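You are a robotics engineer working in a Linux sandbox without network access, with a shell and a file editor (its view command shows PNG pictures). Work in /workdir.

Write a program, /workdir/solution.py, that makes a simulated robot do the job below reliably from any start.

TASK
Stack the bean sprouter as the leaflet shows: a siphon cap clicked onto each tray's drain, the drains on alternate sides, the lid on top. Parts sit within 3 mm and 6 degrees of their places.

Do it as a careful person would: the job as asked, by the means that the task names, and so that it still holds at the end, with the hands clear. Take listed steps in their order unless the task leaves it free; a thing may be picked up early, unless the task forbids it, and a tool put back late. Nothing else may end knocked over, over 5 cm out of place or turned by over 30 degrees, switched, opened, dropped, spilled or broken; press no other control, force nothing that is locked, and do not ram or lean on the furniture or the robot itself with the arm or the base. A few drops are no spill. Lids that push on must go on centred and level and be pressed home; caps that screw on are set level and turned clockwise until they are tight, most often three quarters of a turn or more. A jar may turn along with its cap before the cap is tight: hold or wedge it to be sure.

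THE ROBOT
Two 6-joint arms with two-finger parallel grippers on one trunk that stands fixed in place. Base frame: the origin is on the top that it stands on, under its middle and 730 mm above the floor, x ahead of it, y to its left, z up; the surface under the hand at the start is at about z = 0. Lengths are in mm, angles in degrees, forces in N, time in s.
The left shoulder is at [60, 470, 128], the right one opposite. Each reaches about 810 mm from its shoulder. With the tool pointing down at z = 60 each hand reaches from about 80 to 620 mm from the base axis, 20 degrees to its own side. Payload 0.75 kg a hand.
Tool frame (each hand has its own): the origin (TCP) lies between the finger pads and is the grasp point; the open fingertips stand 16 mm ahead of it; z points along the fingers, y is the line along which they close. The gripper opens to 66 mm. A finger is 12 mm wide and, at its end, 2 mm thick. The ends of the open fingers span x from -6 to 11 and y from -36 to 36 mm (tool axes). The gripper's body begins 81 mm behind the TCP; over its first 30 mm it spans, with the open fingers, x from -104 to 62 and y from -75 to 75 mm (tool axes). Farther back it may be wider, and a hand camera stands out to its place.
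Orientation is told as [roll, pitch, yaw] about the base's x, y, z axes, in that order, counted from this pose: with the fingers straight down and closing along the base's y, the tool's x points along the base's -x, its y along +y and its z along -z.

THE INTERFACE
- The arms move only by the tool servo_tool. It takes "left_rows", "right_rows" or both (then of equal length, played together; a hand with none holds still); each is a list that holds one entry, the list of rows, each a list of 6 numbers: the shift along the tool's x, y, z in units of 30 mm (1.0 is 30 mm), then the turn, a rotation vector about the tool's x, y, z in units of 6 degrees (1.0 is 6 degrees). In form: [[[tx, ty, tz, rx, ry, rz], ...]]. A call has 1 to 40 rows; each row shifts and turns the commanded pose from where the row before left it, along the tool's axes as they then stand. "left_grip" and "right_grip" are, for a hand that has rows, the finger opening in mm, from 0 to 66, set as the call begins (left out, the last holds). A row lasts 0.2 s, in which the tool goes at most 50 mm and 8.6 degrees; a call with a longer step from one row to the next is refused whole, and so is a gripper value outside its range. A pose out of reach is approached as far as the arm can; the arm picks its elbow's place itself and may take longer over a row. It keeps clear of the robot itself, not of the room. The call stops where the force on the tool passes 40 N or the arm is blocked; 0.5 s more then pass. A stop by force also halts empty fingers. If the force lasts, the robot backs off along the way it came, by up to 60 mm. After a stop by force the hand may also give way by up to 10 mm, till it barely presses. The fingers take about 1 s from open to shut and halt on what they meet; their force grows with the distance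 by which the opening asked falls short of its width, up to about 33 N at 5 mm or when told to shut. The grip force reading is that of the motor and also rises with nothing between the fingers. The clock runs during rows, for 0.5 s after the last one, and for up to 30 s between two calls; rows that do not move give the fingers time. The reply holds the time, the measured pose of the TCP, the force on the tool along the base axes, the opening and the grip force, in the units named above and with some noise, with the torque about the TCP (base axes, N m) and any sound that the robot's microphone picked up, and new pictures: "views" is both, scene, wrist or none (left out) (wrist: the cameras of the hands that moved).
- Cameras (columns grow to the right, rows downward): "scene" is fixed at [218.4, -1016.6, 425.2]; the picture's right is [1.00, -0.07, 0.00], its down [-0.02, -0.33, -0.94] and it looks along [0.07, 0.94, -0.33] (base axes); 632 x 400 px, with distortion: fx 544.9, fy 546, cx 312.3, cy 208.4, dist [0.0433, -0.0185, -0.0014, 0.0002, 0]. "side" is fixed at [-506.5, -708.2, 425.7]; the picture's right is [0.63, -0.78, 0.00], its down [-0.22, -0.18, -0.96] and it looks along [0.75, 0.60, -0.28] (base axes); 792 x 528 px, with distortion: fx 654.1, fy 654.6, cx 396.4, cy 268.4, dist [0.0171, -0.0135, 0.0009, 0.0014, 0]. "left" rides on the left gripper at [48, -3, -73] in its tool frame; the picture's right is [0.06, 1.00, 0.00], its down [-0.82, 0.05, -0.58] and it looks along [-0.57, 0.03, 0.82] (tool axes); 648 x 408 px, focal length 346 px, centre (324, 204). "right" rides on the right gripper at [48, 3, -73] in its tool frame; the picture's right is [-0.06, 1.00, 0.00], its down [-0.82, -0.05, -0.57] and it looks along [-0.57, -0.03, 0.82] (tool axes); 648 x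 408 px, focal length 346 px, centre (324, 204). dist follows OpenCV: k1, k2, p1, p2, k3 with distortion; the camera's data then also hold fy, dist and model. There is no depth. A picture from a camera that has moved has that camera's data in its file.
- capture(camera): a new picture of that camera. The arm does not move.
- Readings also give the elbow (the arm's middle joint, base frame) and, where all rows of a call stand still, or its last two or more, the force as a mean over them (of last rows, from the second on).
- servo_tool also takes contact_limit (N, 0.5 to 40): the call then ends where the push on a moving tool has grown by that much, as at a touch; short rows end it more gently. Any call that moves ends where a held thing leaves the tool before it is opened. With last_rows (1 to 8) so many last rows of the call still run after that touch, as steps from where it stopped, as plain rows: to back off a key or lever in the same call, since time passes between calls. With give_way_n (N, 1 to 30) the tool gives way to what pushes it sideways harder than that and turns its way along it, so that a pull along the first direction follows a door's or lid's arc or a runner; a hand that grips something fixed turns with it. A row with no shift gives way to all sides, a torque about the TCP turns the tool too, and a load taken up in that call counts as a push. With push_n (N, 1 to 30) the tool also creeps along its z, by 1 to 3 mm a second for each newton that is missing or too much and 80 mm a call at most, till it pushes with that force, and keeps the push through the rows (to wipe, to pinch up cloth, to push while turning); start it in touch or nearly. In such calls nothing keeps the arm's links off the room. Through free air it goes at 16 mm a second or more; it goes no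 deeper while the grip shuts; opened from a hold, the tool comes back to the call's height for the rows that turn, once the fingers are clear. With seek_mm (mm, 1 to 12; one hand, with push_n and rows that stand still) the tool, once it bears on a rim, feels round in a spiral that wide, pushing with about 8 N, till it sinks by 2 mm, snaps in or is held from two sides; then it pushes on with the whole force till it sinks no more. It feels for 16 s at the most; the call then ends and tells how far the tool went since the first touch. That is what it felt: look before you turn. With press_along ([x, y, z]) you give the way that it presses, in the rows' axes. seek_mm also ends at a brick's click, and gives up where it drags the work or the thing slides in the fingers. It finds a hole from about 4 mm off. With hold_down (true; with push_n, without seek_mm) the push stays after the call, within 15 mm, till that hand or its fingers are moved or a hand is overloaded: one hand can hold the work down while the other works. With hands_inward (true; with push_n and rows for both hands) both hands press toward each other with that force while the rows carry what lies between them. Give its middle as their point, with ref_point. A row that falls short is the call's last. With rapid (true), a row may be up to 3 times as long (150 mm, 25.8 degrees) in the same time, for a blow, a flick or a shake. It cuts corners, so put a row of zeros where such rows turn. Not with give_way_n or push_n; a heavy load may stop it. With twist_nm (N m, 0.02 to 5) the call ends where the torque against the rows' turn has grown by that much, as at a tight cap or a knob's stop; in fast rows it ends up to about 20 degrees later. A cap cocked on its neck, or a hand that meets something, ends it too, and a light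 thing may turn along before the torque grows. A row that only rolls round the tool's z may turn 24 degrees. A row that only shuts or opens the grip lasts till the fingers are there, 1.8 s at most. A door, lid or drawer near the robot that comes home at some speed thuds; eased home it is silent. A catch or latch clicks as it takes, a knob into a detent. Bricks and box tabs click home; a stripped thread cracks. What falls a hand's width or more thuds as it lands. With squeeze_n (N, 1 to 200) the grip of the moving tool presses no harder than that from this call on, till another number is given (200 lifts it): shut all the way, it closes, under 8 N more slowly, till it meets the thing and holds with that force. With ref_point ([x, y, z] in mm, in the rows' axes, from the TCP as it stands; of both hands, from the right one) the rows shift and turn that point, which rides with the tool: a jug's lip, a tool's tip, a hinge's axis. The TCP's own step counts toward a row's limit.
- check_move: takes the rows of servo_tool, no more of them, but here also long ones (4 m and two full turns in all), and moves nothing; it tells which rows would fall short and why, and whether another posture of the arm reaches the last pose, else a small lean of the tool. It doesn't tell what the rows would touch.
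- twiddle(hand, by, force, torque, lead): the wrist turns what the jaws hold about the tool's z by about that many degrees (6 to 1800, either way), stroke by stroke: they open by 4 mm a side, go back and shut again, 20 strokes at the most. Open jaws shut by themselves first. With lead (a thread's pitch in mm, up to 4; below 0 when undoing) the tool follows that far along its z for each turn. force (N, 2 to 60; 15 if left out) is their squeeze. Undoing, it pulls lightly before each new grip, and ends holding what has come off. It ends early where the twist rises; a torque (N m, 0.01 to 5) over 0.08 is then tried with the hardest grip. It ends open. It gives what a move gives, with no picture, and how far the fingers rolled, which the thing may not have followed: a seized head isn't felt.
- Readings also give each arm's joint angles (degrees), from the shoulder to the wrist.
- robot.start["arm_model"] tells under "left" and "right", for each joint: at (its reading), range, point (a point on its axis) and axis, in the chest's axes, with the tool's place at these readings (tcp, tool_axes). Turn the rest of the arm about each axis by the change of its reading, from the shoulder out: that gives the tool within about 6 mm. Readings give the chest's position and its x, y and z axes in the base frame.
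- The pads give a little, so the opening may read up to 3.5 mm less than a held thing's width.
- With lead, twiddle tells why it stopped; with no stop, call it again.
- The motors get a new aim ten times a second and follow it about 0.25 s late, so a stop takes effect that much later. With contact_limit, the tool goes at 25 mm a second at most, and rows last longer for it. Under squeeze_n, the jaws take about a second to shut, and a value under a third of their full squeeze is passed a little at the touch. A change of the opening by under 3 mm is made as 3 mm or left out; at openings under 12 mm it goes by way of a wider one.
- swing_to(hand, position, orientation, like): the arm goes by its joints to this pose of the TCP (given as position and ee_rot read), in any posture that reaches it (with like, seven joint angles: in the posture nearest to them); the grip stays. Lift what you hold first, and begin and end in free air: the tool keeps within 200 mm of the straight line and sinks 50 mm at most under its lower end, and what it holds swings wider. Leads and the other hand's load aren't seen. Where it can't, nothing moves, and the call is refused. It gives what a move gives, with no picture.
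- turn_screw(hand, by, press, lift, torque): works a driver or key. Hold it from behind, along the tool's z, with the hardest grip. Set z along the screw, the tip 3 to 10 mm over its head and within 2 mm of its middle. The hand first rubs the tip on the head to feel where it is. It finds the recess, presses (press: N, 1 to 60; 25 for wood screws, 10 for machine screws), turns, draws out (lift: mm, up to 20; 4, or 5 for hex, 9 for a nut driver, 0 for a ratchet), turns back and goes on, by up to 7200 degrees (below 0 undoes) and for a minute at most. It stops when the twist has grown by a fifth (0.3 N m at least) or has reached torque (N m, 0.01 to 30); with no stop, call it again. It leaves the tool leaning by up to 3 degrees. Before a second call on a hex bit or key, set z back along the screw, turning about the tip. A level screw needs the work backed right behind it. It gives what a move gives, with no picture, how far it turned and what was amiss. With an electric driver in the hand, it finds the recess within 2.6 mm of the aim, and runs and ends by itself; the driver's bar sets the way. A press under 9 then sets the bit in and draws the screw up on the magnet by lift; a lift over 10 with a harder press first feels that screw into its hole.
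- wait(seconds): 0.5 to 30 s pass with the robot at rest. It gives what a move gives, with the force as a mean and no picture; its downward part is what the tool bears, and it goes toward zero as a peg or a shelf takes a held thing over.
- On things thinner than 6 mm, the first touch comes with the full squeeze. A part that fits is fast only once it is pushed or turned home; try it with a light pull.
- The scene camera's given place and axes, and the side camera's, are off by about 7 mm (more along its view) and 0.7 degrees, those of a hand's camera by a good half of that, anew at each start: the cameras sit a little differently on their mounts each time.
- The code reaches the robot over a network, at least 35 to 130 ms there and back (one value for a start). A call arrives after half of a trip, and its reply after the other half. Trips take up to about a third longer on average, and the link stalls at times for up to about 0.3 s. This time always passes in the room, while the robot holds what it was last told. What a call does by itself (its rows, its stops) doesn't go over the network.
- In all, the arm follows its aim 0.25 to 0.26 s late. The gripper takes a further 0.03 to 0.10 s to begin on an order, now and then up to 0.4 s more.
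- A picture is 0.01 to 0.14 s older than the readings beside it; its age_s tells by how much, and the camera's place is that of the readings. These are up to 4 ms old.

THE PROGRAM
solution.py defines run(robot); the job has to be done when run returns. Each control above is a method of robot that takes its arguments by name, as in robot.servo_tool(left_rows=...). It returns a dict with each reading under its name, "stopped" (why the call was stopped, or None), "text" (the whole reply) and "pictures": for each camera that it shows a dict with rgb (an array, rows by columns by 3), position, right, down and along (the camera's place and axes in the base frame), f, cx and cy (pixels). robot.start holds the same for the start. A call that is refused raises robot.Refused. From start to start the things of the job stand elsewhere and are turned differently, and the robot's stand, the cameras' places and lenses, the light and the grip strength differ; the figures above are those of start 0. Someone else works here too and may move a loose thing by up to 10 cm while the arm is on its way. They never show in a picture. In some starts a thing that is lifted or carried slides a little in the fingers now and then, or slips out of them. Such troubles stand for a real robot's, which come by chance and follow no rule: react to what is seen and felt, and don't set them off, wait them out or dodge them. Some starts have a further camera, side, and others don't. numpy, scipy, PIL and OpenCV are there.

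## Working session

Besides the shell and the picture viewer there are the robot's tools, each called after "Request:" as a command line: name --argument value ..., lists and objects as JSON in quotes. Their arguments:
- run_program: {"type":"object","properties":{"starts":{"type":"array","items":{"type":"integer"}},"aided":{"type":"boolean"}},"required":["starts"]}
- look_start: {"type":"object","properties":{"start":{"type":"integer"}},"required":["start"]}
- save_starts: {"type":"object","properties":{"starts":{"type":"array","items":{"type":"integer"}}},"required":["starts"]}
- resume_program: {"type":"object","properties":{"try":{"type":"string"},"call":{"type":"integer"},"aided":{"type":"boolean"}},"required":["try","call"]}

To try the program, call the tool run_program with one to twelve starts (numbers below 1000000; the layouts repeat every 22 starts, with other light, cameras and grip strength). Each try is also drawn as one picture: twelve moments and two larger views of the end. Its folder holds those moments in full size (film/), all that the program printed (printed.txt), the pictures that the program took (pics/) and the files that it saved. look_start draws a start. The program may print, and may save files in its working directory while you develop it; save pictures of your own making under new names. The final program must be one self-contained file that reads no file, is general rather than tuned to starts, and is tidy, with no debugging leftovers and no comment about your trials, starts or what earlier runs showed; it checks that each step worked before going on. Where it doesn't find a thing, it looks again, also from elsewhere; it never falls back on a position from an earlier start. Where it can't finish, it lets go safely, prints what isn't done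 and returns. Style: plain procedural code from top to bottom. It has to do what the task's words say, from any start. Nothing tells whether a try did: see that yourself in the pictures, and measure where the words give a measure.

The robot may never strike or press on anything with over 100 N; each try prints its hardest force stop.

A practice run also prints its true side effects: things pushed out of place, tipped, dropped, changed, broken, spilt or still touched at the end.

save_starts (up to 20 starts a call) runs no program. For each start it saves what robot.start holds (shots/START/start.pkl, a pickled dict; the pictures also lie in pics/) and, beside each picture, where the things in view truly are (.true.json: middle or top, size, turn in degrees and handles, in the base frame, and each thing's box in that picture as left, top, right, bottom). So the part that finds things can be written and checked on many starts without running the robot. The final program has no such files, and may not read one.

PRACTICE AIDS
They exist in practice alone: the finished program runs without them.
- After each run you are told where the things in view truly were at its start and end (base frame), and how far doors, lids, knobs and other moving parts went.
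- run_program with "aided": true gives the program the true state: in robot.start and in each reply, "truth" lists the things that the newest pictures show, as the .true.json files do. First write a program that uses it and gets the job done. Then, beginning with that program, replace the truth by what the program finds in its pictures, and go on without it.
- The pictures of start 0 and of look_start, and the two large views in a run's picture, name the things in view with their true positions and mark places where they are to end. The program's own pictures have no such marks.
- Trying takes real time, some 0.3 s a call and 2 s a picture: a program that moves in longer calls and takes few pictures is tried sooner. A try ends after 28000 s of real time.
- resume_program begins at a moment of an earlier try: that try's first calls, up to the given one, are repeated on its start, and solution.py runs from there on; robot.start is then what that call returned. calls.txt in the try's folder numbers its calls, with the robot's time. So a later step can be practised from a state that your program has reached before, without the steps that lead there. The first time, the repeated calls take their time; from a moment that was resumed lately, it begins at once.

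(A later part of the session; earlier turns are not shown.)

```bash
cd /workdir; cat src/p3_vision.py src/p4_survey.py
```

```text
# ---------------------------------------------------------------- pictures

TABLE_COLOUR = np.array([104., 127., 153.])
LUMA = np.array([.299, .587, .114], np.float32)
HUES = {'green': (75, 150, .25), 'yellow': (38, 68, .3), 'orange': (8, 31, .27), 'rack': (20, 45, .2),
        'cap': (-22, 8, .35)}


def view_of(hand, reply):
    """A hand camera's picture with the arm's posture at that moment."""
    picture = reply['pictures'][hand]
    camera = from_axes(picture['right'], picture['down'], picture['along'], picture['position'])
    return {'hand': hand, 'rgb': picture['rgb'], 'f': picture['f'], 'centre': np.array([picture['cx'], picture['cy']]),
            'q': solve(hand, camera @ inverse(MOUNT[hand])), 'width': opening(hand), 'masks': {}}


def tool_of(view):
    return forward(view['hand'], view['q'] + bend(view['hand'], view['q']))


def camera_of(view):
    return tool_of(view) @ arm[view['hand']]['mount']


def project(view, points):
    return points[..., :2] / np.maximum(points[..., 2:], 1) * view['f'] + view['centre']


def pixels(image, places):
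    """The image at these places; zero outside of it."""
    places = (np.atleast_3d(places.T).T - .5).astype(np.float32) if places.ndim == 2 else (places - .5).astype(np.float32)
    return cv2.remap(image, places[..., 0], places[..., 1], cv2.INTER_LINEAR)


def balance(views):
    """Channel gains that give the table, the commonest bluish colour above the fingertips, its usual tint."""
    colours = np.vstack([view['rgb'][:110:2, ::4].reshape(-1, 3) for view in views]).astype(np.float32)
    colours = colours[(colours.min(1) > 45) & (colours.max(1) < 245)]
    tint = np.log(colours[:, [0, 2]] / colours[:, 1:2])
    tint = tint[tint[:, 1] > tint[:, 0]]
    counts, reds, blues = np.histogram2d(*tint.T, bins=60, range=[[-.6, .3], [-.3, .6]])
    i, j = np.unravel_index(cv2.GaussianBlur(counts, (0, 0), 1.5).argmax(), counts.shape)
    red, blue = np.exp(np.median(tint[np.hypot(*(tint - [reds[i], blues[j]]).T) < .07], 0))
    return (TABLE_COLOUR / TABLE_COLOUR[1] / [red, 1, blue]).astype(np.float32)


def image_of(view):
    if 'image' not in view:
        gain = arm[view['hand']]['gain']
        view['image'] = np.minimum(view['rgb'] * gain, 255 * gain.min())
    return view['image']


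def hide(view, mask, points):
    """Clears the mask where points that are given in the tool frame block the view."""
    seen = carry(inverse(arm[view['hand']]['mount']), points)
    hull = cv2.convexHull(project(view, seen[seen[:, 2] > 8]).astype(np.int32))
    cv2.fillConvexPoly(mask, hull, 0)
    cv2.polylines(mask, [hull], True, 0, 9)


def mask_of(view, kind):
    """1 where the picture has this kind's colour, else 0. Kind 'open' is all that the fingers leave in sight."""
    kind = 'white' if kind in ('dish', 'lid') else kind.rstrip('012')
    if kind in view['masks']:
        return view['masks'][kind]
    if kind == 'open':
        mask = np.zeros(view['rgb'].shape[:2], np.uint8)
        mask[3:-3, 3:-3] = 1
        for finger in np.split(hand_points(view['width'])[:-len(BODY_POINTS)], 2):
            hide(view, mask, finger)
    else:
        smooth = cv2.GaussianBlur(image_of(view), (0, 0), .8)
        hue, saturation, value = cv2.split(cv2.cvtColor(smooth / 255, cv2.COLOR_RGB2HSV))
        blueness = np.log((smooth[..., 2] + 3) / (smooth[..., 0] + 3))
        if kind == 'table':
            mask = (blueness > .22) & (hue > 180) & (hue < 240) & (view['rgb'].min(2) < 225)
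        elif kind == 'white':
            mask = (blueness < .2) & (saturation < .3) & (value > .3) | (view['rgb'].min(2) > 240)
        else:
            low, high, least = HUES[kind]
            if kind in TRAYS:
                glare = cv2.dilate(view['rgb'][..., int(kind == 'green')], np.ones((3, 3))) > 245
                high, least = high + 20 * glare * (kind != 'yellow'), least - .17 * glare
            elif kind == 'cap':
                least = least - .17 * (hue > 330) * (hue < 357) * (value > .35)
            mask = ((hue - low) % 360 < high - low) & (saturation > least) & (value > .1)
    view['masks'][kind] = mask.astype(np.float32)
    return view['masks'][kind]


def peak(strength, offsets):
    """Place and height of each row's highest inner maximum."""
    k = strength[:, 1:-1].argmax(1) + 1
    before, at, after = (strength[np.arange(len(k)), k + d] for d in (-1, 0, 1))
    fraction = np.clip(.5 * (before - after) / np.minimum(before - 2 * at + after, -1e-6), -1, 1)
    return offsets[k] + fraction * (offsets[1] - offsets[0]), at * (at >= before) * (at >= after)


def fall(profile):
    return profile[:, :-4] + profile[:, 1:-3] - profile[:, 3:-1] - profile[:, 4:]


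def across(image, places, normals, offsets):
    return pixels(image, places[:, None] + normals[:, None] * offsets[:, None])


def fit_edges(view, pose, points, edges, normals, prior, spread, scale):
    """Pose in the camera's frame that lays model points on edges. Gives it, the misses and its information."""
    for _ in range(4):
        seen = carry(pose, points)
        miss = ((project(view, seen) - edges) * normals).sum(1)
        slope = np.column_stack([normals, -(normals * seen[:, :2]).sum(1) / seen[:, 2]]) * view['f'] / seen[:, 2:]
        slope = slope @ pose[:3, :3]
        slope = np.column_stack([slope, np.radians(np.cross(points, slope))])
        weight = 1 / (1 + (miss / scale) ** 2) ** 2 / scale ** 2
        information = slope.T @ (slope * weight[:, None])
        pull = slope.T @ (weight * miss) + to_steps(inverse(prior) @ pose) / spread ** 2
        pose = pose @ from_steps(-np.linalg.solve(information + np.diag(1 / spread ** 2), pull))
    return pose, miss, information


def find_mount(views):
    """The camera's place on the gripper, from the edges of the open fingers."""
    view, points, tangents = views[0], [], []
    corners = np.array([(8.32, 0, 15.93), (-1.43, 0, 15.93), (-21.83, 5.68, -40), (15.68, 17.39, -20), (8.32, 2.14, 15.93)])
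    for side in (-1, 1):
        placed = (corners + [0, np.mean([v['width'] for v in views]) / 2, 0]) * [1, side, 1]
        for a, b, count in ((0, 1, 10), (1, 2, 24), (3, 4, 20)):
            points.append(placed[a] + np.linspace(.12, .88, count)[:, None] * (placed[b] - placed[a]))
            tangents.append(np.tile(side * (placed[b] - placed[a]), (count, 1)))
    points, tangents = np.vstack(points), np.vstack(tangents)
    grey = cv2.GaussianBlur(np.mean([np.sqrt(v['rgb'].mean(2)) for v in views], 0).astype(np.float32), (0, 0), .7)
    pose = prior = inverse(MOUNT[view['hand']])
    for reach in (45, 30, 15, 8, 4, 2, 2):
        places = project(view, carry(pose, points))
        along = unit(project(view, carry(pose, points + .01 * tangents)) - places)
        normals, offsets = along[:, ::-1] * [-1, 1], np.arange(-reach - 2, reach + 2.1, .5)
        profile = across(grey, places, normals, offsets)
        offset, strength = peak(-fall(profile) * (profile[:, :-4] > 1.5), offsets[2:-2])
        edges = places + normals * offset[:, None]
        good = (strength > 1.2) & (edges > 5).all(1) & (edges < 2 * view['centre'] - 5).all(1)
        pose, _, _ = fit_edges(view, pose, points[good], edges[good], normals[good], prior,
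                               np.array([5, 5, 5, .4, .4, .4]), reach / 4)
    return inverse(pose)


# ---------------------------------------------------------------- outlines of things

def ring(half_x, half_y, radius, z, count=4):
    angles = np.radians(np.linspace(0, 90, count) + 90 * np.arange(4)[:, None])
    corners = np.array([(1, 1), (-1, 1), (-1, -1), (1, -1)]) * [half_x - radius, half_y - radius]
    flat = (corners[:, None] + radius * np.stack([np.cos(angles), np.sin(angles)], -1)).reshape(-1, 2)
    return np.column_stack([flat, np.full(len(flat), z)])


def outline(name, z):
    """Points whose hull is a thing's shape. At height z its foot may be sunk in a tray below."""
    if name.startswith('cap'):
        return np.vstack([ring(r, r, r, at, 7) for r, at in ((8.4, -11.5), (9, -10.9), (9, 10.5), (8, 11.5))])
    top, corner = (TOP[name], 1) if name == 'lid' else (TOP[name] - .7, 5)
    foot = 3 if name == 'dish' else FOOT
    sunk = np.clip(TOP[BELOW[name]] + where[BELOW[name]][2, 3] - z, 0, FOOT) if name in BELOW and z > 25 else 0
    return np.vstack([ring(74.6, 54.6, corner - .6, top), ring(75.2, 55.2, corner, top - .6),
                      ring(75.2, 55.2, corner, foot + .6), ring(74.6, 54.6, corner - .6, foot), ring(71, 51, .5, sunk, 2)])


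def silhouette(view, pose, model, step):
    """Points along the model's silhouette: in its own frame, in the picture, and their outward normals."""
    seen = carry(pose, model)
    flat = project(view, seen)
    a = cv2.convexHull(flat.astype(np.float32), returnPoints=False)[:, 0]
    b = np.roll(a, -1)
    run = flat[b] - flat[a]
    length = np.r_[0, np.cumsum(np.linalg.norm(run, axis=1))]
    at = np.arange(0, length[-1], max(step, length[-1] / 600))
    k = np.searchsorted(length, at, side='right') - 1
    share = (at - length[k]) / (length[k + 1] - length[k])
    share = share * seen[a[k], 2] / (share * seen[a[k], 2] + (1 - share) * seen[b[k], 2])
    points = model[a[k]] + share[:, None] * (model[b[k]] - model[a[k]])
    places, normals = project(view, carry(pose, points)), unit(run[k])[:, ::-1] * [1, -1]
    return points, places, normals * np.sign(((places - flat.mean(0)) * normals).sum(1))[:, None]


def edge_offsets(view, name, places, normals, heights, reach):
    """Where the edge lies along each normal. Colour finds it; brightness, which is sharper, places it.

    A tray's rim ends where its gleam ends, and its wall where the dark seam below it begins.
    """
    offsets = np.arange(-reach - 4, reach + 4.1, .5)
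    profile = across(image_of(view), places, normals, offsets)
    darkening, offsets = fall(330 * (profile / 255) ** 2.2 @ LUMA), offsets[2:-2]
    offset, strength = peak(np.abs(darkening[:, 4:-4]), offsets[4:-4])
    if name in ('dish', 'lid'):
        return offset, strength
    tint = profile[:, 2:-2] - (profile[:, 2:-2] @ LUMA)[..., None]
    tint = (tint * unit(tint[:, :3].mean(1) - tint[:, -3:].mean(1))[:, None]).sum(2)
    rough, contrast = peak(2 * fall(tint)[:, 2:-2], offsets[4:-4])
    rim, seam = heights > 42, (heights < 7) & (name in ('yellow', 'orange'))
    sharp = (strength > 30) & (np.abs(offset - rough) < 1.2) & ~rim
    expected = rough + np.where(rim, .9, -.7)
    dark, fading = peak(np.maximum(darkening, 0) * (np.abs(offsets - expected[:, None]) < 2.7), offsets)
    fading = fading * (rim | seam) * (np.abs(dark - expected) < 2.1)
    offset = np.where(sharp, offset, rough + .3)
    return (offset + (dark - offset) * fading ** 2 / (fading ** 2 + 18 ** 2),
            np.max([contrast, sharp * strength, fading], 0))


def band_share(view, kind, region):
    """The share of this colour in a band just within the region's border."""
    band = (np.abs(cv2.distanceTransform(region, cv2.DIST_L2, 3) - 14) < 10) * mask_of(view, 'open')
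    return (band * mask_of(view, kind)).sum() / (band.sum() + 1)


def strays(view, name, places, z):
    """Whether a silhouette has bare table within it or, if the table is its background, the thing's colour round it."""
    inside = cv2.fillConvexPoly(np.zeros(view['rgb'].shape[:2], np.uint8), cv2.convexHull(places.astype(np.int32)), 1)
    weight = (z < 20 and name not in stack[:-1]) * (1 if name in TRAYS else .3)
    return band_share(view, 'table', inside) + weight * band_share(view, name, 1 - inside) > .07


def fit_outline(view, name, guess, spread, reaches=(24, 12, 6)):
    """Fits a thing's silhouette, first to its colour's mask and then to the picture's edges."""
    model, mask, free = outline(name, guess[2, 3]), mask_of(view, name), mask_of(view, 'open')
    pose = prior = inverse(camera_of(view)) @ guess
    spread, step = np.array(spread, float), 1.5 if name.startswith('cap') else 3
    if carry(pose, model)[:, 2].min() < 5:
        return None
    for reach in reaches:
        points, places, normals = silhouette(view, pose, model, 2 * step)
        offsets = np.arange(-reach - 4, reach + 5.)
        sums = np.cumsum(across(mask, places, normals, offsets), 1)
        drop = 2 * sums[:, 4:-4] - sums[:, :-8] - sums[:, 8:]
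        k = (drop - np.abs(offsets[4:-4]) / reach).argmax(1)
        edges = places + normals * (offsets[4:-4][k, None] + .5)
        good = (drop[np.arange(len(k)), k] > 2.8) & (pixels(free, edges)[0] > .9)
        if good.sum() < 12:
            return None
        pose, _, _ = fit_edges(view, pose, points[good], edges[good], normals[good], prior, spread, reach / 2.5)
    for reach in (3, 2, 2):
        points, places, normals = silhouette(view, pose, model, step)
        offset, strength = edge_offsets(view, name, places, normals, points[:, 2], reach)
        edges = places + normals * offset[:, None]
        inside, outside = across(mask, edges, normals, np.array([-3., 3.])).T
        good = (strength > 16) & (inside > .5) & (outside < .5) & (pixels(free, edges)[0] > .9)
        if good.sum() < 20:
            return None
        pose, miss, information = fit_edges(view, pose, points[good], edges[good], normals[good], prior, spread, reach / 2)
    hits, in_sight = (np.abs(miss) < 1).sum(), (pixels(free, places)[0] > .9).sum()
    if name in TOP and hits < .85 * in_sight and strays(view, name, places, guess[2, 3]):
        return None
    return {'view': view, 'name': name, 'seen': pose, 'pose': camera_of(view) @ pose, 'information': information,
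            'match': hits / max(in_sight, 1), 'whole': hits / len(points),
            'edges': edges[good], 'normals': normals[good], 'points': points[good], 'miss': miss}


VENTS = np.array([(side * 44.8 + 6.3 * k, y, TOP['lid']) for side in (-1, 1) for y in (-24.1, 24.1) for k in range(-2, 3)])


def fit_lid(view, guess, spread):
    """Fits the lid by its dark vents, which show against any background, and by as much of its outline as shows."""
    grey, pose = view['rgb'].mean(2).astype(np.float32), inverse(camera_of(view)) @ guess
    prior, dark = pose, cv2.morphologyEx(grey, cv2.MORPH_BLACKHAT, np.ones((9, 9)))

    def scan(image, middles, half_x, half_y):
        steps = np.stack(np.meshgrid(np.arange(-half_x, half_x + .1, .5), np.arange(-half_y, half_y + .1, .5), [0.]), -1)
        steps = steps.reshape(-1, 3)
        return steps, pixels(image, project(view, carry(pose, middles[:, None] + steps)))

    steps, seen = scan(cv2.GaussianBlur(dark, (0, 0), 4), VENTS, 24, 24)
    pose = pose @ shift(*steps[np.sqrt(seen).sum(0).argmax()])
    for reach, scale in ((8, 4), (8, 2), (2, .7), (2, .5), (2, .5)):
        steps, seen = scan(cv2.GaussianBlur(dark, (0, 0), 1), VENTS, reach, reach / 2)
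        middles = VENTS + np.repeat(steps[seen.reshape(4, 5, -1).sum(1).argmax(1)], 5, 0)
        steps, seen = scan(grey, middles, 3.5, 13.5)
        least, usual = np.percentile(seen[:, (np.abs(steps) > [2.7, 12.7, 1]).any(1)], [5, 50], axis=1)
        weight = np.maximum(.92 - seen / (usual[:, None] + 1), 0)
        good = (least > .7 * usual) & (usual > .5 * usual.max()) & (weight.mean(1) > .02)
        if good.sum() < 8:
            return None
        middles = middles[good] + weight[good] @ steps / weight[good].sum(1)[:, None]
        vents = (np.repeat(VENTS[good], 2, 0), np.repeat(project(view, carry(pose, middles)), 2, 0),
                 np.tile(np.eye(2), (good.sum(), 1)))
        points, places, normals = silhouette(view, pose, outline('lid', guess[2, 3]), 10)
        offset, strength = edge_offsets(view, 'lid', places, normals, points[:, 2], 3)
        clear = (strength > 30) & (points[:, 2] > 8) & (pixels(mask_of(view, 'open'), places)[0] > .9) & (scale < 1)
        rim = points[clear], (places + normals * offset[:, None])[clear], normals[clear]
        pose, miss, _ = fit_edges(view, pose, *map(np.vstack, zip(vents, rim)), prior, np.array(spread, float), scale)
    return {'pose': camera_of(view) @ pose, 'match': np.sum(np.abs(miss[:2 * good.sum()]) < .6) / VENTS[:, :2].size,
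            'whole': 1, 'edges': np.vstack([vents[1], rim[1]]), 'miss': miss, 'seen': pose, 'name': 'lid'}


def round_drain(view, pose, height, half_x, half_y):
    """A fine grid of steps from a tray's drain, and the colours that the view shows there at this height above it."""
    steps = np.stack(np.meshgrid(np.arange(-half_x, half_x, .25), np.arange(-half_y, half_y, .25), [0.]), -1)[:, :, 0]
    return steps, pixels(image_of(view), project(view, carry(inverse(camera_of(view)) @ pose, DRAIN + height * UP + steps)))


def cap_offset(view, pose):
    """How far the round top of a cap lies from a tray's drain; None if none shows near it."""
    steps, patch = round_drain(view, pose, 8, 30, 30)
    hue, saturation, _ = cv2.split(cv2.cvtColor(cv2.GaussianBlur(patch, (0, 0), 1) / 255, cv2.COLOR_RGB2HSV))
    redness = np.clip(1 - wrap(hue) / 18, 0, 1) * (np.abs(wrap(hue)) < 45) * (saturation > .12)
    radius = np.hypot(*np.mgrid[-12:12.1:.25, -12:12.1:.25])
    disc, around = radius < 8.7, (radius > 8.7) & (radius < 12)
    score = cv2.filter2D(redness, -1, disc / disc.sum() - around / around.sum())
    return steps.reshape(-1, 3)[score.argmax()] if score.max() > .45 else None


def hole_offset(view, pose):
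    """How far the grey hole of a tray's drain lies from where this pose has it; None if it does not show."""
    steps, patch = round_drain(view, pose, -1, 24, 12)
    colour = cv2.GaussianBlur(np.ptp(patch, axis=2), (0, 0), 1)
    radius = np.hypot(*np.mgrid[-4:4.1:.25, -4:4.1:.25])
    around = cv2.erode(colour, (np.abs(radius - 3.6) < .3).astype(np.uint8), borderValue=0)
    within = cv2.blur(colour, (9, 9))
    score = (around - within) / (around + within + 10)
    near = np.linalg.norm(steps - steps.reshape(-1, 3)[score.argmax()], axis=2) < 3.4
    weight = near * np.maximum(np.median(colour[near]) / 2 + np.percentile(colour[near], 80) / 4 - colour, 0)
    return np.average(steps.reshape(-1, 3), 0, weight.ravel() + 1e-9) if score.max() > .3 else None


# ---------------------------------------------------------------- the table from above

CELL = 4.
GRID = np.stack(np.meshgrid(np.arange(-40, 700, CELL), np.arange(-640, 600, CELL), [0.]), -1)[:, :, 0]


def from_above(view, kind, heights):
    """Map of the table: 1 where the view shows this colour at all of the heights, -1 where it does not, else 0."""
    back, ground = inverse(camera_of(view)), []
    signed = (2 * mask_of(view, kind) - 1) * mask_of(view, 'open')
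    for z in heights:
        seen = carry(back, GRID + z * UP)
        ground.append(pixels(signed, project(view, seen)) * (seen[..., 2] > 20) * (seen[..., 2] < 560))
    return np.min(ground, 0)


def best_box(evidence, half_x, half_y, border=16):
    """Pose of the rectangle that best fills the evidence and has none of it round about."""
    reach = int((np.hypot(half_x, half_y) + border) / CELL) + 1
    x, y = CELL * np.mgrid[-reach:reach + 1, -reach:reach + 1][::-1]
    best, place = -9, None
    for yaw in range(0, 180, 6):
        c, s = np.cos(np.radians(yaw)), np.sin(np.radians(yaw))
        beyond = np.maximum(np.abs(c * x + s * y) - half_x, np.abs(c * y - s * x) - half_y)
        inner, rim, outer = beyond < 0, (beyond < 0) & (beyond > -border), (beyond > 0) & (beyond < border)
        kernel = (inner / inner.sum() + rim / rim.sum() - outer / outer.sum()) / 3
        _, score, _, (column, row) = cv2.minMaxLoc(cv2.filter2D(evidence, -1, kernel, borderType=cv2.BORDER_CONSTANT))
        if score > best:
            best, place = score, shift(*GRID[row, column]) @ turn(2, yaw)
    return place


def map_of(views, kind, heights):
    maps = np.array([from_above(view, kind, heights) for view in views])
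    return maps.sum(0) / (np.abs(maps).sum(0) + .5)


def in_picture(view, point, margin=0):
    seen = carry(inverse(camera_of(view)), point)
    place = project(view, seen)
    return 20 < seen[2] < 520 and (place > margin).all() and (place < 2 * view['centre'] - margin).all()


def good_fits(views, name, guess, spread, reaches=(24, 12, 6)):
    fits = [fit_outline(view, name, guess, spread, reaches) for view in views if in_picture(view, guess[:3, 3], -40)]
    return [fit for fit in fits if fit and fit['match'] > .5 and fit['whole'] > .3]


def merit(fit):
    return fit['whole'] * fit['match'] ** 2


def facing(pose, like):
    """A box's pose or the same turned half round, whichever is nearer to the other pose."""
    return pose if pose[:3, 0] @ like[:3, 0] > 0 else pose @ turn(2, 180)


# ---------------------------------------------------------------- calibration

SAG_USUAL = np.array([0, 0, -.3, .5, .5, 0])
SAG_SPREAD = np.array([.01, .3, .5, .7, .7, .01])


def calibrate(fits):
    """Finds the joints' zero errors and sag, and the places of the things on the table, that suit all fits."""
    names = sorted({fit['name'] for fit in fits})
    spread = np.r_[np.tile(np.r_[np.full(6, 2.), SAG_SPREAD], 2), np.full(3 * len(names), 1e3)]
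    for tolerance in (300, 100, 30, 12, 12, 12, 12):
        normal = np.diag(1 / spread ** 2)
        pull = np.concatenate([np.r_[arm[hand]['zero'], arm[hand]['sag'] - SAG_USUAL] for hand in HANDS])
        pull = np.r_[pull, np.zeros(3 * len(names))] / spread ** 2
        for fit in fits:
            hand, q = fit['view']['hand'], fit['view']['q']
            pose, points, axes = chain(hand, q + bend(hand, q))
            seen = pose @ arm[hand]['mount'] @ fit['seen']
            turned = seen[:3, :3]
            miss = to_steps(inverse(facing(where[fit['name']], seen)) @ seen)
            by_joint = np.hstack([np.radians(np.cross(axes, seen[:3, 3] - points)) @ turned, axes @ turned]).T
            slope = np.zeros((6, len(spread)))
            first, thing = 12 * HANDS.index(hand), 24 + 3 * names.index(fit['name'])
            slope[:, first:first + 12] = np.hstack([by_joint, by_joint * gravity(hand, q)])
            slope[:3, thing:thing + 2], slope[5, thing + 2] = -turned[:2].T, -1
            noise = np.linalg.inv(fit['information'] + np.eye(6) / 400) + .1 ** 2 * by_joint @ by_joint.T
            weight = np.linalg.inv(noise)
            fit['misfit'] = miss @ weight @ miss
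            weight /= 1 + fit['misfit'] / tolerance
            normal += slope.T @ weight @ slope
            pull += slope.T @ weight @ miss
        step = -np.linalg.solve(normal, pull)
        for hand, change in zip(HANDS, step[:24].reshape(2, 2, 6)):
            arm[hand].update(zero=arm[hand]['zero'] + change[0], sag=arm[hand]['sag'] + change[1])
        for name, (x, y, yaw) in zip(names, step[24:].reshape(-1, 3)):
            where[name] = shift(x, y, 0) @ where[name] @ turn(2, yaw)


def blank_out(evidence, pose, half_x, half_y):
    inside = (np.abs(carry(inverse(pose), GRID)[..., :2]) < [half_x, half_y]).all(2)
    return np.where(inside, -1, evidence).astype(np.float32)


def table_area(views):
    """Map with 1 on the table and 0 beside it."""
    bare = cv2.morphologyEx((map_of(views, 'table', (0,)) > .3).astype(np.uint8), cv2.MORPH_OPEN, np.ones((7, 7)))
    return cv2.fillConvexPoly(np.zeros(bare.shape, np.float32), cv2.convexHull(cv2.findNonZero(bare)), 1)


def find_box(views, name, area, spread, z=0.):
    """Of the rectangles of a thing's colour at this height, the one that its outline suits best: score, pose and fits."""
    evidence = np.where(area > 0, map_of(views, name, (z + FLOOR, z + TOP[name] - 1)), -.5).astype(np.float32)
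    best = .5, None, []
    for _ in range(3):
        guess = shift(0, 0, z) @ best_box(evidence, 75, 55)
        evidence = blank_out(evidence, guess, 75, 55)
        fits = good_fits(views, name, guess, spread, (45, 24, 12, 6) if spread[0] > 10 else (24, 12, 6))
        fits = [fit for fit in fits if abs(fit['pose'][2, 3] - z) < 4 * spread[2] and lean(fit['pose']) < 4 * spread[3]]
        score = sum(map(merit, fits))
        if score > best[0]:
            best = score, guess, fits
    return best


def sprout_side(views, name, pose):
    """How much more ragged the tray's floor is at its -x end, where the sprouts lie, than at its drain's end."""
    x, y = np.mgrid[22:58:4., -28:29:4.].reshape(2, -1)
    patch, votes = np.column_stack([x, y, np.full(len(x), 14.)]), []
    for view in views:
        camera = camera_of(view)
        eye, ends = carry(inverse(pose), camera[:3, 3]), []
        grey = np.log(image_of(view).mean(2) + 8)
        ragged = np.abs(cv2.GaussianBlur(grey, (0, 0), .9) - cv2.GaussianBlur(grey, (0, 0), 2.5))
        for points in (patch * [-1, 1, 1], patch):
            at_rim = points + (eye - points) * (TOP[name] - 14) / (eye[2] - 14)
            places = project(view, carry(inverse(camera) @ pose, points))
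            seen = (np.abs(at_rim[:, :2]) < [68, 48]).all(1) & (pixels(mask_of(view, 'open'), places)[0] > .9)
            if seen.mean() > .3 and eye[2] > 60 and np.linalg.norm(eye) < 480:
                ends.append(np.median(pixels(ragged, places)[0][seen]) + .003)
        if len(ends) == 2:
            votes.append(np.log(ends[0] / ends[1]))
    return float(np.sum(votes))


def note_rack(views, area):
    evidence = np.where(area > 0, map_of(views, 'rack', (9,)), -.5)
    for name in TOP:
        evidence = blank_out(evidence, where[name], 80, 60) if name in where else evidence
    where['rack'] = best_box(evidence, 70, 20)


def make_sense_of(views):
    """Calibrates both arms on the pictures and notes where the big things are."""
    for hand in HANDS:
        own = [view for view in views if view['hand'] == hand]
        arm[hand]['gain'] = balance(own)
        arm[hand]['mount'] = find_mount(own)
    fits = []
    for names, spread in ((TRAYS, (20, 20, 15, 5, 5, 8)), (('dish', 'lid'), (8, 8, 4, 1.5, 1.5, 5))):
        area = table_area(views)
        for name in names:
            _, where[name], found = find_box(views, name, area, spread)
            fits += found
            if not found:
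                del where[name]
        calibrate(fits)
    for _ in range(2):
        calibrate([fit for name in TOP if name in where for fit in good_fits(views, name, where[name], (8, 8, 6, 2, 2, 4))])
    for name in TRAYS:
        if name in where and sprout_side(views, name, where[name]) < 0:
            where[name] = where[name] @ turn(2, 180)
    pose = best_box(-map_of(views, 'table', (0,)), 210, 96.5)
    where['leaflet'] = facing(pose, turn(2, heading(pose[:3, 3]) - 90))
    note_rack(views, area)


def bare_share(view, pose, half_x, half_y, z):
    """The share of a rectangle in whose place the view shows bare table."""
    x, y = np.mgrid[-1:1:15j, -1:1:11j].reshape(2, -1)
    seen = carry(inverse(camera_of(view)) @ pose, np.column_stack([x * half_x, y * half_y, z + 0 * x]))
    bare = pixels(mask_of(view, 'table') * mask_of(view, 'open'), project(view, seen))[0]
    return np.mean(bare * (seen[:, 2] > 20) * (seen[:, 2] < 450))
```

```bash
cd /workdir; cat src/p4b_caps.py src/p5_move.py src/dev.py
```

```text
# ---------------------------------------------------------------- finding the caps

CAP_SPREAD = np.array([5., 5, 5, 15, 15, 15])


def cap_frame(place, axis):
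    """A cap's pose from its middle and the way to its closed end; where it lies, y is level."""
    level_axis = unit(np.cross(UP, axis) + [0, 1e-3, 0])
    return from_axes(np.cross(level_axis, axis), level_axis, axis, place)


def red_patches(view, kind='cap'):
    """Each red patch's ray in the camera's frame and its area, both for a depth of 1."""
    mask = (mask_of(view, kind) * mask_of(view, 'open')).astype(np.uint8)
    _, _, stats, middles = cv2.connectedComponentsWithStats(mask)
    return [(np.r_[(middle + .5 - view['centre']) / view['f'], 1], area / view['f'] ** 2)
            for middle, area in zip(middles[1:], stats[1:, 4]) if area > 30]


def cap_fits(views, guess, reach=14, kind='cap'):
    """Fits of a cap's outline to the red patch that lies nearest to the guess in each view."""
    fits = []
    for view in views:
        camera = camera_of(view)
        seen = carry(inverse(camera), guess[:3, 3])
        ways = [ray * seen[2] - seen for ray, area in red_patches(view, kind) if 100 < area * seen[2] ** 2 < 1100]
        way = min(ways, key=np.linalg.norm, default=None)
        if way is not None and np.linalg.norm(way) < reach:
            fits.append(fit_outline(view, kind, shift(*camera[:3, :3] @ way) @ guess, CAP_SPREAD, (6, 4)))
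    return [fit for fit in fits if fit and fit['match'] > .5 and fit['whole'] > .35]


def blend(fits, guess, spread):
    """The pose that suits the guess and all fits, the cameras' places being a little unsure."""
    normal, pull = np.diag(1 / np.square(spread)), np.zeros(6)
    for fit in fits:
        noise = np.linalg.inv(fit['information'] / 4 + np.diag(.1 / CAP_SPREAD ** 2)) + np.diag([1, 1, 1, .2, .2, .2])
        normal, pull = normal + np.linalg.inv(noise), pull + np.linalg.solve(noise, to_steps(inverse(guess) @ fit['pose']))
    pose = guess @ from_steps(np.linalg.solve(normal, pull))
    return cap_frame(pose[:3, 3], pose[:3, 2])


def bore_vote(fit):
    """Above 0 if the end in sight bears out that the bore is at -z, below 0 if it is the other way round."""
    view, seen = fit['view'], fit['seen']
    facing_us = -seen[:3, 2] @ unit(seen[:3, 3])
    end, red = np.sign(facing_us) * CAP_LENGTH / 2, image_of(view)[..., 0]
    rim, middle = (pixels(red, project(view, carry(seen, np.vstack([ring(r, r, r, end) for r in radii]))))
                   for radii in ((7,), (1, 2, 3)))
    dark = np.log((np.percentile(rim, 30) + 5) / (np.percentile(middle, 20) + 5))
    return float(np.clip(.4 - 5 * dark, -2, 1) * np.sign(facing_us) * max(abs(facing_us) - .3, 0) ** 2 * 800 / seen[2, 3])


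def fit_cap(views, place):
    """A cap's pose near this place and how sure it is which end is which; None if no cap is there."""
    views = sorted((v for v in views if in_picture(v, place)), key=lambda v: np.linalg.norm(camera_of(v)[:3, 3] - place))[:6]
    best, found = .35, None
    for axis in [turn(2, yaw)[:3, 0] for yaw in range(0, 180, 30)] + [UP]:
        pose = cap_frame(place, axis)
        for _ in range(2):
            fits = cap_fits(views, pose)
            pose = blend(fits, pose, 3 * CAP_SPREAD)
        score = sum(fit['whole'] * np.exp(-np.sum((fit['pose'][:3, 2] - pose[:3, 2]) ** 2) / .05) for fit in fits)
        if score > best:
            best, found = score, (pose, sum(bore_vote(fit) for fit in fits))
    if found and found[1] < 0:
        return cap_frame(found[0][:3, 3], -found[0][:3, 2]), -found[1]
    return found


def resting_place(eye, way):
    """Where a cap that is seen in this direction would lie: in a tray or on the table."""
    for name in sorted((name for name in TOP if name in where), key=lambda name: -where[name][2, 3]):
        place = eye + way * (where[name][2, 3] + FLOOR + CAP_RADIUS - eye[2]) / way[2]
        if (np.abs(carry(inverse(where[name]), place)[:2]) < [75, 55]).all():
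            return place
    return eye + way * (CAP_RADIUS - eye[2]) / way[2]


def red_places(views):
    """Places where the views show something red of a cap's size, the most often seen first."""
    places, leaflet = [], as_boxes([(where['leaflet'], *solid) for solid in solids('leaflet')])
    for view in views:
        camera = camera_of(view)
        for ray, area in red_patches(view):
            eye, way = camera[:3, 3], camera[:3, :3] @ ray
            place = resting_place(eye, way)
            depth = (place - eye) @ camera[:3, 2]
            if (0 < depth < 500 and 60 < area * depth ** 2 < 1100 and place[0] < 640 and place[1] > -595
                    and distances(np.linspace(eye, place, 30), leaflet).min() > 0):
                places.append(place)
    places, found = np.reshape(places, (-1, 3)), []
    while len(places):
        near = np.linalg.norm(places[:, None] - places, axis=2) < 13
        group = near[near.sum(1).argmax()]
        found.append(np.median(places[group], 0))
        places = places[~group]
    return found


# ---------------------------------------------------------------- moving and looking

def park(hand):
    return shift(270, -470 * SIDE[hand], 250) @ DOWN


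def check(hand, stopped):
    if stopped:
        if 'left the tool' not in stopped:
            arm[hand]['barred'].append(joints(hand))
        raise Retry('the %s arm was stopped: %s' % (hand, stopped))


def go(hand, pose, speed=30.):
    path = find_way(hand, pose)
    if path is None:
        raise Retry('the %s hand has no free way' % hand)
    check(hand, follow(hand, path, speed))
    learn_lead(hand)


def slide(hand, pose, grip=None):
    """Moves the tool slowly on a straight line."""
    check(hand, follow(hand, line(hand, tool(hand), pose, 6.), 8., grip))


def raised(pose, height):
    return shift(0, 0, height) @ pose


def shoulder_turn(hand, q, depth):
    """The turn of the shoulder that lowers the tool by so much."""
    pose, points, axes = chain(hand, q)
    return np.degrees(-depth / np.cross(axes[1], pose[:3, 3] - points[1])[2]) * np.eye(6)[1]


def over(hand, pose, height):
    """The pose from which the shoulder alone brings the tool down to the given one."""
    q = solve(hand, pose)
    return forward(hand, q - shoulder_turn(hand, q, height))


def lower(hand, z):
    """Lowers the tool to this height by the shoulder alone: while the other joints rest, it keeps its line."""
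    state, q = arm[hand], motors(hand)
    command = solve(hand, state['command'])
    state['sense'][1] = 1
    command[1] = q[1] + lead(hand, q, state['sense'])[1] - .3
    for _ in range(2):
        step = shoulder_turn(hand, q, tool(hand)[2, 3] - z)
        stopped = send(hand, [forward(hand, command + step * share) for share in (.25, .5, .75, 1, 1)])
        command = command + step
        if stopped or not .7 < tool(hand)[2, 3] - z < 3:
            break
    return stopped


def ease_off(hand):
    """Takes the shoulder's push off whatever the tool rests on."""
    state, q = arm[hand], motors(hand)
    command = solve(hand, state['command'])
    state['sense'][1] = 0
    command[1] = min(command[1], q[1] + lead(hand, q, state['sense'])[1])
    send(hand, [forward(hand, command)] * 2)


def bear_down(hand, force):
    """Adds to the joints' commands what it takes for the fingertips to push straight down harder by this force."""
    pose, points, axes = chain(hand, motors(hand))
    torque = -force * np.cross(axes, carry(pose @ PAD, [0, 0, 6]) - points)[:, 2] / 1000
    command = solve(hand, arm[hand]['command'])
    return send(hand, [forward(hand, command + share * torque / STIFFNESS) for share in (.33, .67, 1)])


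def look(hand):
    """Takes a picture. A big thing in whose place it shows bare table is noted as lost."""
    view = view_of(hand, robot.capture(camera=hand))
    for name in where:
        size = (60, 11, 8) if name == 'rack' else (65, 45, .7 * TOP[name]) if name in TOP else None
        known = name in lost + stack[:-1] + [arm[holder]['load'] for holder in HANDS]
        if size and not known and bare_share(view, where[name], *size) > .1:
            lost.append(name)
    return view


def viewpoints(hand, target, slants, distance, boxes, aim=20):
    """Poses with room round them from which the hand's camera sees the target, each with its bearing and slant."""
    shape = np.vstack([hand_points(66), load_points(hand)])
    for slant in slants:
        for bearing in range(0, 360, 15):
            pose = view_pose(hand, target, bearing, slant, distance, aim)
            q = solve(hand, pose)
            if in_range(q) > 4 and clearance(hand, [q], boxes, shape) > 22:
                yield pose, bearing, slant


def travel(hand, pose):
    """The longest way that a joint has to turn to get there."""
    return np.abs(solve(hand, pose) - joints(hand)).max()


def pinch(place, bearing, tilt):
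    """Tool pose with the pads at the place. The fingers close across the bearing and point along it by the tilt."""
    return shift(*place) @ turn(2, bearing) @ turn(1, -tilt) @ DOWN @ inverse(PAD)


def room_for(hand, pose, width, boxes, height=35):
    """The room that the hand has on its way straight down to a pose; a joint's degree to spare counts as 2 mm."""
    shape = hand_points(width)
    heights = carry(pose, shape)[:, 2]
    path = [solve(hand, raised(pose, z)) for z in (0, height / 3, height)]
    spare = 2 * min(in_range(q) for q in path)
    if heights.min() < 1 or spare < 0:
        return -1
    return min(clearance(hand, path, boxes, shape, table=False), heights[-len(BODY_POINTS):].min(), spare)


# ---------------------------------------------------------------- choosing grasps

def seat(name, lower_pose):
    return lower_pose @ shift(0, 0, TOP[BELOW[name]] - FOOT)


def plan_carry(hand, name, seats, placed=None):
    """Score, grasp and seat of the best way to take a tray by a wall, or the lid by its knob, to one of the seats."""
    best = (-99, None, None)
    boxes = obstacles(hand, [name], placed, park(OTHER[hand]))
    walls = [((0, -53.5, 35), 0), ((0, 53.5, 35), 0), ((-73.5, 0, 35), 90), ((73.5, 0, 35), 90)]
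    for place, along in [((0, 0, 23), 0)] if name == 'lid' else walls:
        for bearing in (along, along + 180):
            for tilt in (0, -10, 10, -20, 20, -30, 30):
                grasp = pinch(place, bearing, tilt)
                start = where[name] @ grasp
                room = min(room_for(hand, start, 34, boxes, 60), room_for(hand, raised(start, 45), 66, boxes, 0))
                for pose in seats if room > 4 else ():
                    least = min(room, room_for(hand, pose @ grasp, 26, boxes))
                    way = np.abs(solve(hand, start) - solve(hand, pose @ grasp)).max()
                    score = min(least, 26) - abs(tilt) / 4 - way / 40 - along / 9 + whim(1)
                    if least > 4 and score > best[0]:
                        best = score, grasp, pose
    return best


def posture(pose):
    """1 for a cap that stands on its mouth, -1 for one on its closed end, 0 for one that lies."""
    return int(pose[2, 2] / .85)


def cap_grasps(name, tilts, boxes, hand='right'):
    """Room, opening, tool pose and the cap's pose, with its y along the jaws, for each grasp; the roomiest first."""
    pose, grasps = where[name], []
    if posture(pose):
        sides = [(bearing, 18) for bearing in range(0, 360, 30)]
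    else:
        sides = [(heading(pose[:3, 2]) + turned, size) for turned, size in ((0, 18), (180, 18), (90, 23), (270, 23))]
    for bearing, size in sides:
        cap = shift(*pose[:3, 3]) @ turn(2, bearing) @ turn(1, 90 - 90 * posture(pose)) if posture(pose) else pose
        for tilt in tilts:
            tips = 6 * np.cos(np.radians(tilt)) + 5 * abs(np.sin(np.radians(tilt)))
            place = pose[:3, 3] + (5.5 * UP if posture(pose) else 2 * (size == 18) * pose[:3, 2] + (tips - 6) * UP)
            for higher in (0, 3):
                grasp = pinch(place + higher * UP, bearing, tilt)
                room, width = max((min(room_for(hand, grasp, size + 2 * gap, boxes), gap), size + 2 * gap)
                                  for gap in (13, 7, 4))
                if room > 0:
                    grasps.append((room - 2 * higher - (size - 18) / 2 - (tilt / 30) ** 2 + whim(1), width, grasp, cap))
                if room > 5:
                    break
    return sorted(grasps, key=lambda grasp: -grasp[0])


def free_spots(near, boxes):
    """Places on the table with room round them, the nearest first."""
    spots = np.array([(x, y, 9.) for x in range(130, 480, 30) for y in range(-530, -40, 30)])
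    spots = spots[distances(spots, boxes) > 32]
    return spots[np.argsort(np.linalg.norm(spots - near, axis=1))]


def plan_standing(name, boxes, later):
    """Opening, grasp, cap pose and goal of a move that stands a lying cap on its mouth; None if there is none.

    The goal is clear of the later obstacles too.
    """
    if posture(where[name]):
        return None
    for room, width, grasp, cap in cap_grasps(name, (45, 50, -45), boxes):
        held = inverse(grasp) @ cap
        if room < 5 or carry(shift(0, 0, CAP_LENGTH / 2) @ inverse(held), hand_points(width))[:, 2].min() < 3:
            continue
        for x, y, _ in free_spots(cap[:3, 3], later):
            if max(room_for('right', pinch((x, y, 17), bearing, 0), 44, later) for bearing in (0, 90, 270)) > 15:
                goals = [shift(x, y, CAP_LENGTH / 2) @ turn(2, spin) for spin in range(0, 360, 30)]
                rooms = [min(room_for('right', goal @ inverse(held), 36, boxes), 18) for goal in goals]
                if max(rooms) > 9:
                    ways = [np.abs(solve('right', goal @ inverse(held)) - solve('right', grasp)).max() for goal in goals]
                    return width, grasp, cap, goals[np.argmax(rooms - np.divide(ways, 50))]
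    return None


def plan_laying(hand, name, boxes, later):
    """The same for a move that lays a cap where the right hand can stand it up later."""
    tilts = (45, -45) if posture(where[name]) else range(-60, 61, 15)
    for _, width, grasp, cap in cap_grasps(name, tilts, boxes, hand)[:8]:
        held = inverse(grasp) @ cap
        for spot in free_spots(cap[:3, 3], later):
            for yaw in range(0, 360, 30):
                if min(room_for('right', pinch(spot + 2 * UP, yaw + off, 45), 44, later) for off in (-12, 12)) > 13:
                    for spin in (0, 180):
                        goal = cap_frame(spot, -turn(2, yaw)[:3, 0]) @ turn(2, spin)
                        if room_for(hand, goal @ inverse(held), 36, boxes) > 10:
                            return width, grasp, cap, goal
    return None


def best_spin(drain, held, boxes):
    """The room that there is to bring a held cap down on the top of a drain, and the turn of its mouth for that."""
    goals = [drain @ turn(2, spin) for spin in range(0, 360, 15)]
    rooms = [room_for('right', goal @ shift(0, 0, -5) @ inverse(held), 28, boxes, 72) for goal in goals]
    return max(rooms), goals[np.argmax(rooms)]


def ways_to_press(drain):
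    """Score, hand and tool pose of each way to set the fingertips' lowest edge on the middle of a drain's cap."""
    ways = []
    for hand in HANDS:
        boxes = obstacles(hand, other_at=park(OTHER[hand]))
        for tilt in (0, 12, -12):
            for bearing in range(0, 360, 15):
                pose = pinch(drain + 12 * UP, bearing, tilt) @ shift(-5 * np.sign(tilt), 0, -6)
                room = min(room_for(hand, pose, 0, boxes, 55), 15)
                ways += [(room - 2 * abs(tilt) - travel(hand, pose) / 15 + whim(2), hand, pose)] * bool(room > 2)
    return ways


def plan_fitting(name, tray, boxes):
    """Opening, grasp and cap pose for taking a standing cap to a tray's drain; None if there are none."""
    best, plan = 3, None
    for tilt in (0, 10, -10, 20, -20, 30) if posture(where[name]) == 1 else ():
        for room, width, grasp, cap in cap_grasps(name, [tilt], boxes)[:1]:
            score = min(best_spin(where[tray] @ shift(*DRAIN), inverse(grasp) @ cap, boxes)[0], 2 * room, 24) - abs(tilt) / 5
            if score > best:
                best, plan = score, (width, grasp, cap)
    return plan


# ---- development wrapper
import pickle, time, os, sys, traceback
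LOG=[]; DEV={'tag':''}
np.set_printoptions(suppress=True,precision=1,linewidth=170,legacy='1.25')
class Logged:
    def __init__(s,r): s.r=r; s.start=r.start; s.Refused=r.Refused; LOG.append(dict(name='start',args={},r=r.start,tag=''))
    def __getattr__(s,name):
        def call(**a):
            r=getattr(s.r,name)(**a)
            LOG.append(dict(name=name,args=a,r=r,tag=DEV['tag'],cmd={h:arm[h].get('command') for h in HANDS},where=dict(where),arm={h:dict(arm[h]) for h in HANDS},state=(list(stack),list(capped),list(lost))))
            if r.get('truth'): DEV['truth']=r['truth']
            if r.get('stopped') or r.get('heard'): note('!!',(r.get('stopped') or '')[:90],r.get('heard',''))
            return r
        return call
def truth(name): return [t for t in DEV['truth'] or [] if name in t['name']]
def cap_truth(tray):
    t=truth(tray); c=truth('siphon')
    if not t or not c: return ''
    d=carry(shift(*t[0]['centre'])@turn(2,t[0]['yaw']),[45,0,2]); c=min(c,key=lambda c:np.linalg.norm(c['centre']-d))
    return 'T%s t%d'%(c['centre']-d+[0,0,-11.5],c['tilt'])
def shear():
    T={n:t for t in DEV['truth'] or [] for n in ('dish','green','yellow','orange','lid') if n in t['name']}
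    if len(T)<5: return ''
    c=np.array(T['dish']['centre'])
    return 'T%s '%c[:2]+' '.join('%d:%d'%tuple(np.subtract(T[n]['centre'],c)[:2]) for n in ('green','yellow','orange','lid'))+' z%d'%T['lid']['centre'][2]
def start_number(): return int(os.getcwd().split('start')[-1].split('_')[0])
NOTES=[]
def note(*a): NOTES.append(" ".join(" ".join(str(x) for x in (len(LOG)-1,)+a).replace("array(","").replace("(","").replace(")","").replace(",","").split()))
_print=print
def print(*a): note('>>',*a); _print(len(LOG)-1,*a)
_run=run
def run(r):
    DEV['truth']=r.start.get('truth')
    try: _run(Logged(r))
    except Exception: note(traceback.format_exc()); raise
    finally:
        pickle.dump(LOG,open('log.pkl','wb')); open('notes.txt','w').write('\n'.join(NOTES)+'\n')
def restore(run,k):
    L=pickle.load(open('/workdir/runs/%s/log.pkl'%run,'rb')); e=L[k]; where.update(e['where']); reading.update([x for x in L[:k+1] if x['name']!='capture'][-1]['r']); stack[:],capped[:],lost[:]=e['state']
    for h in HANDS:
        arm[h].update(e['arm'][h])
        if e['r'].get('stopped') and h+'_rows' in e['args']: arm[h].update(command=forward(h,motors(h)),bias=np.zeros(6))
```

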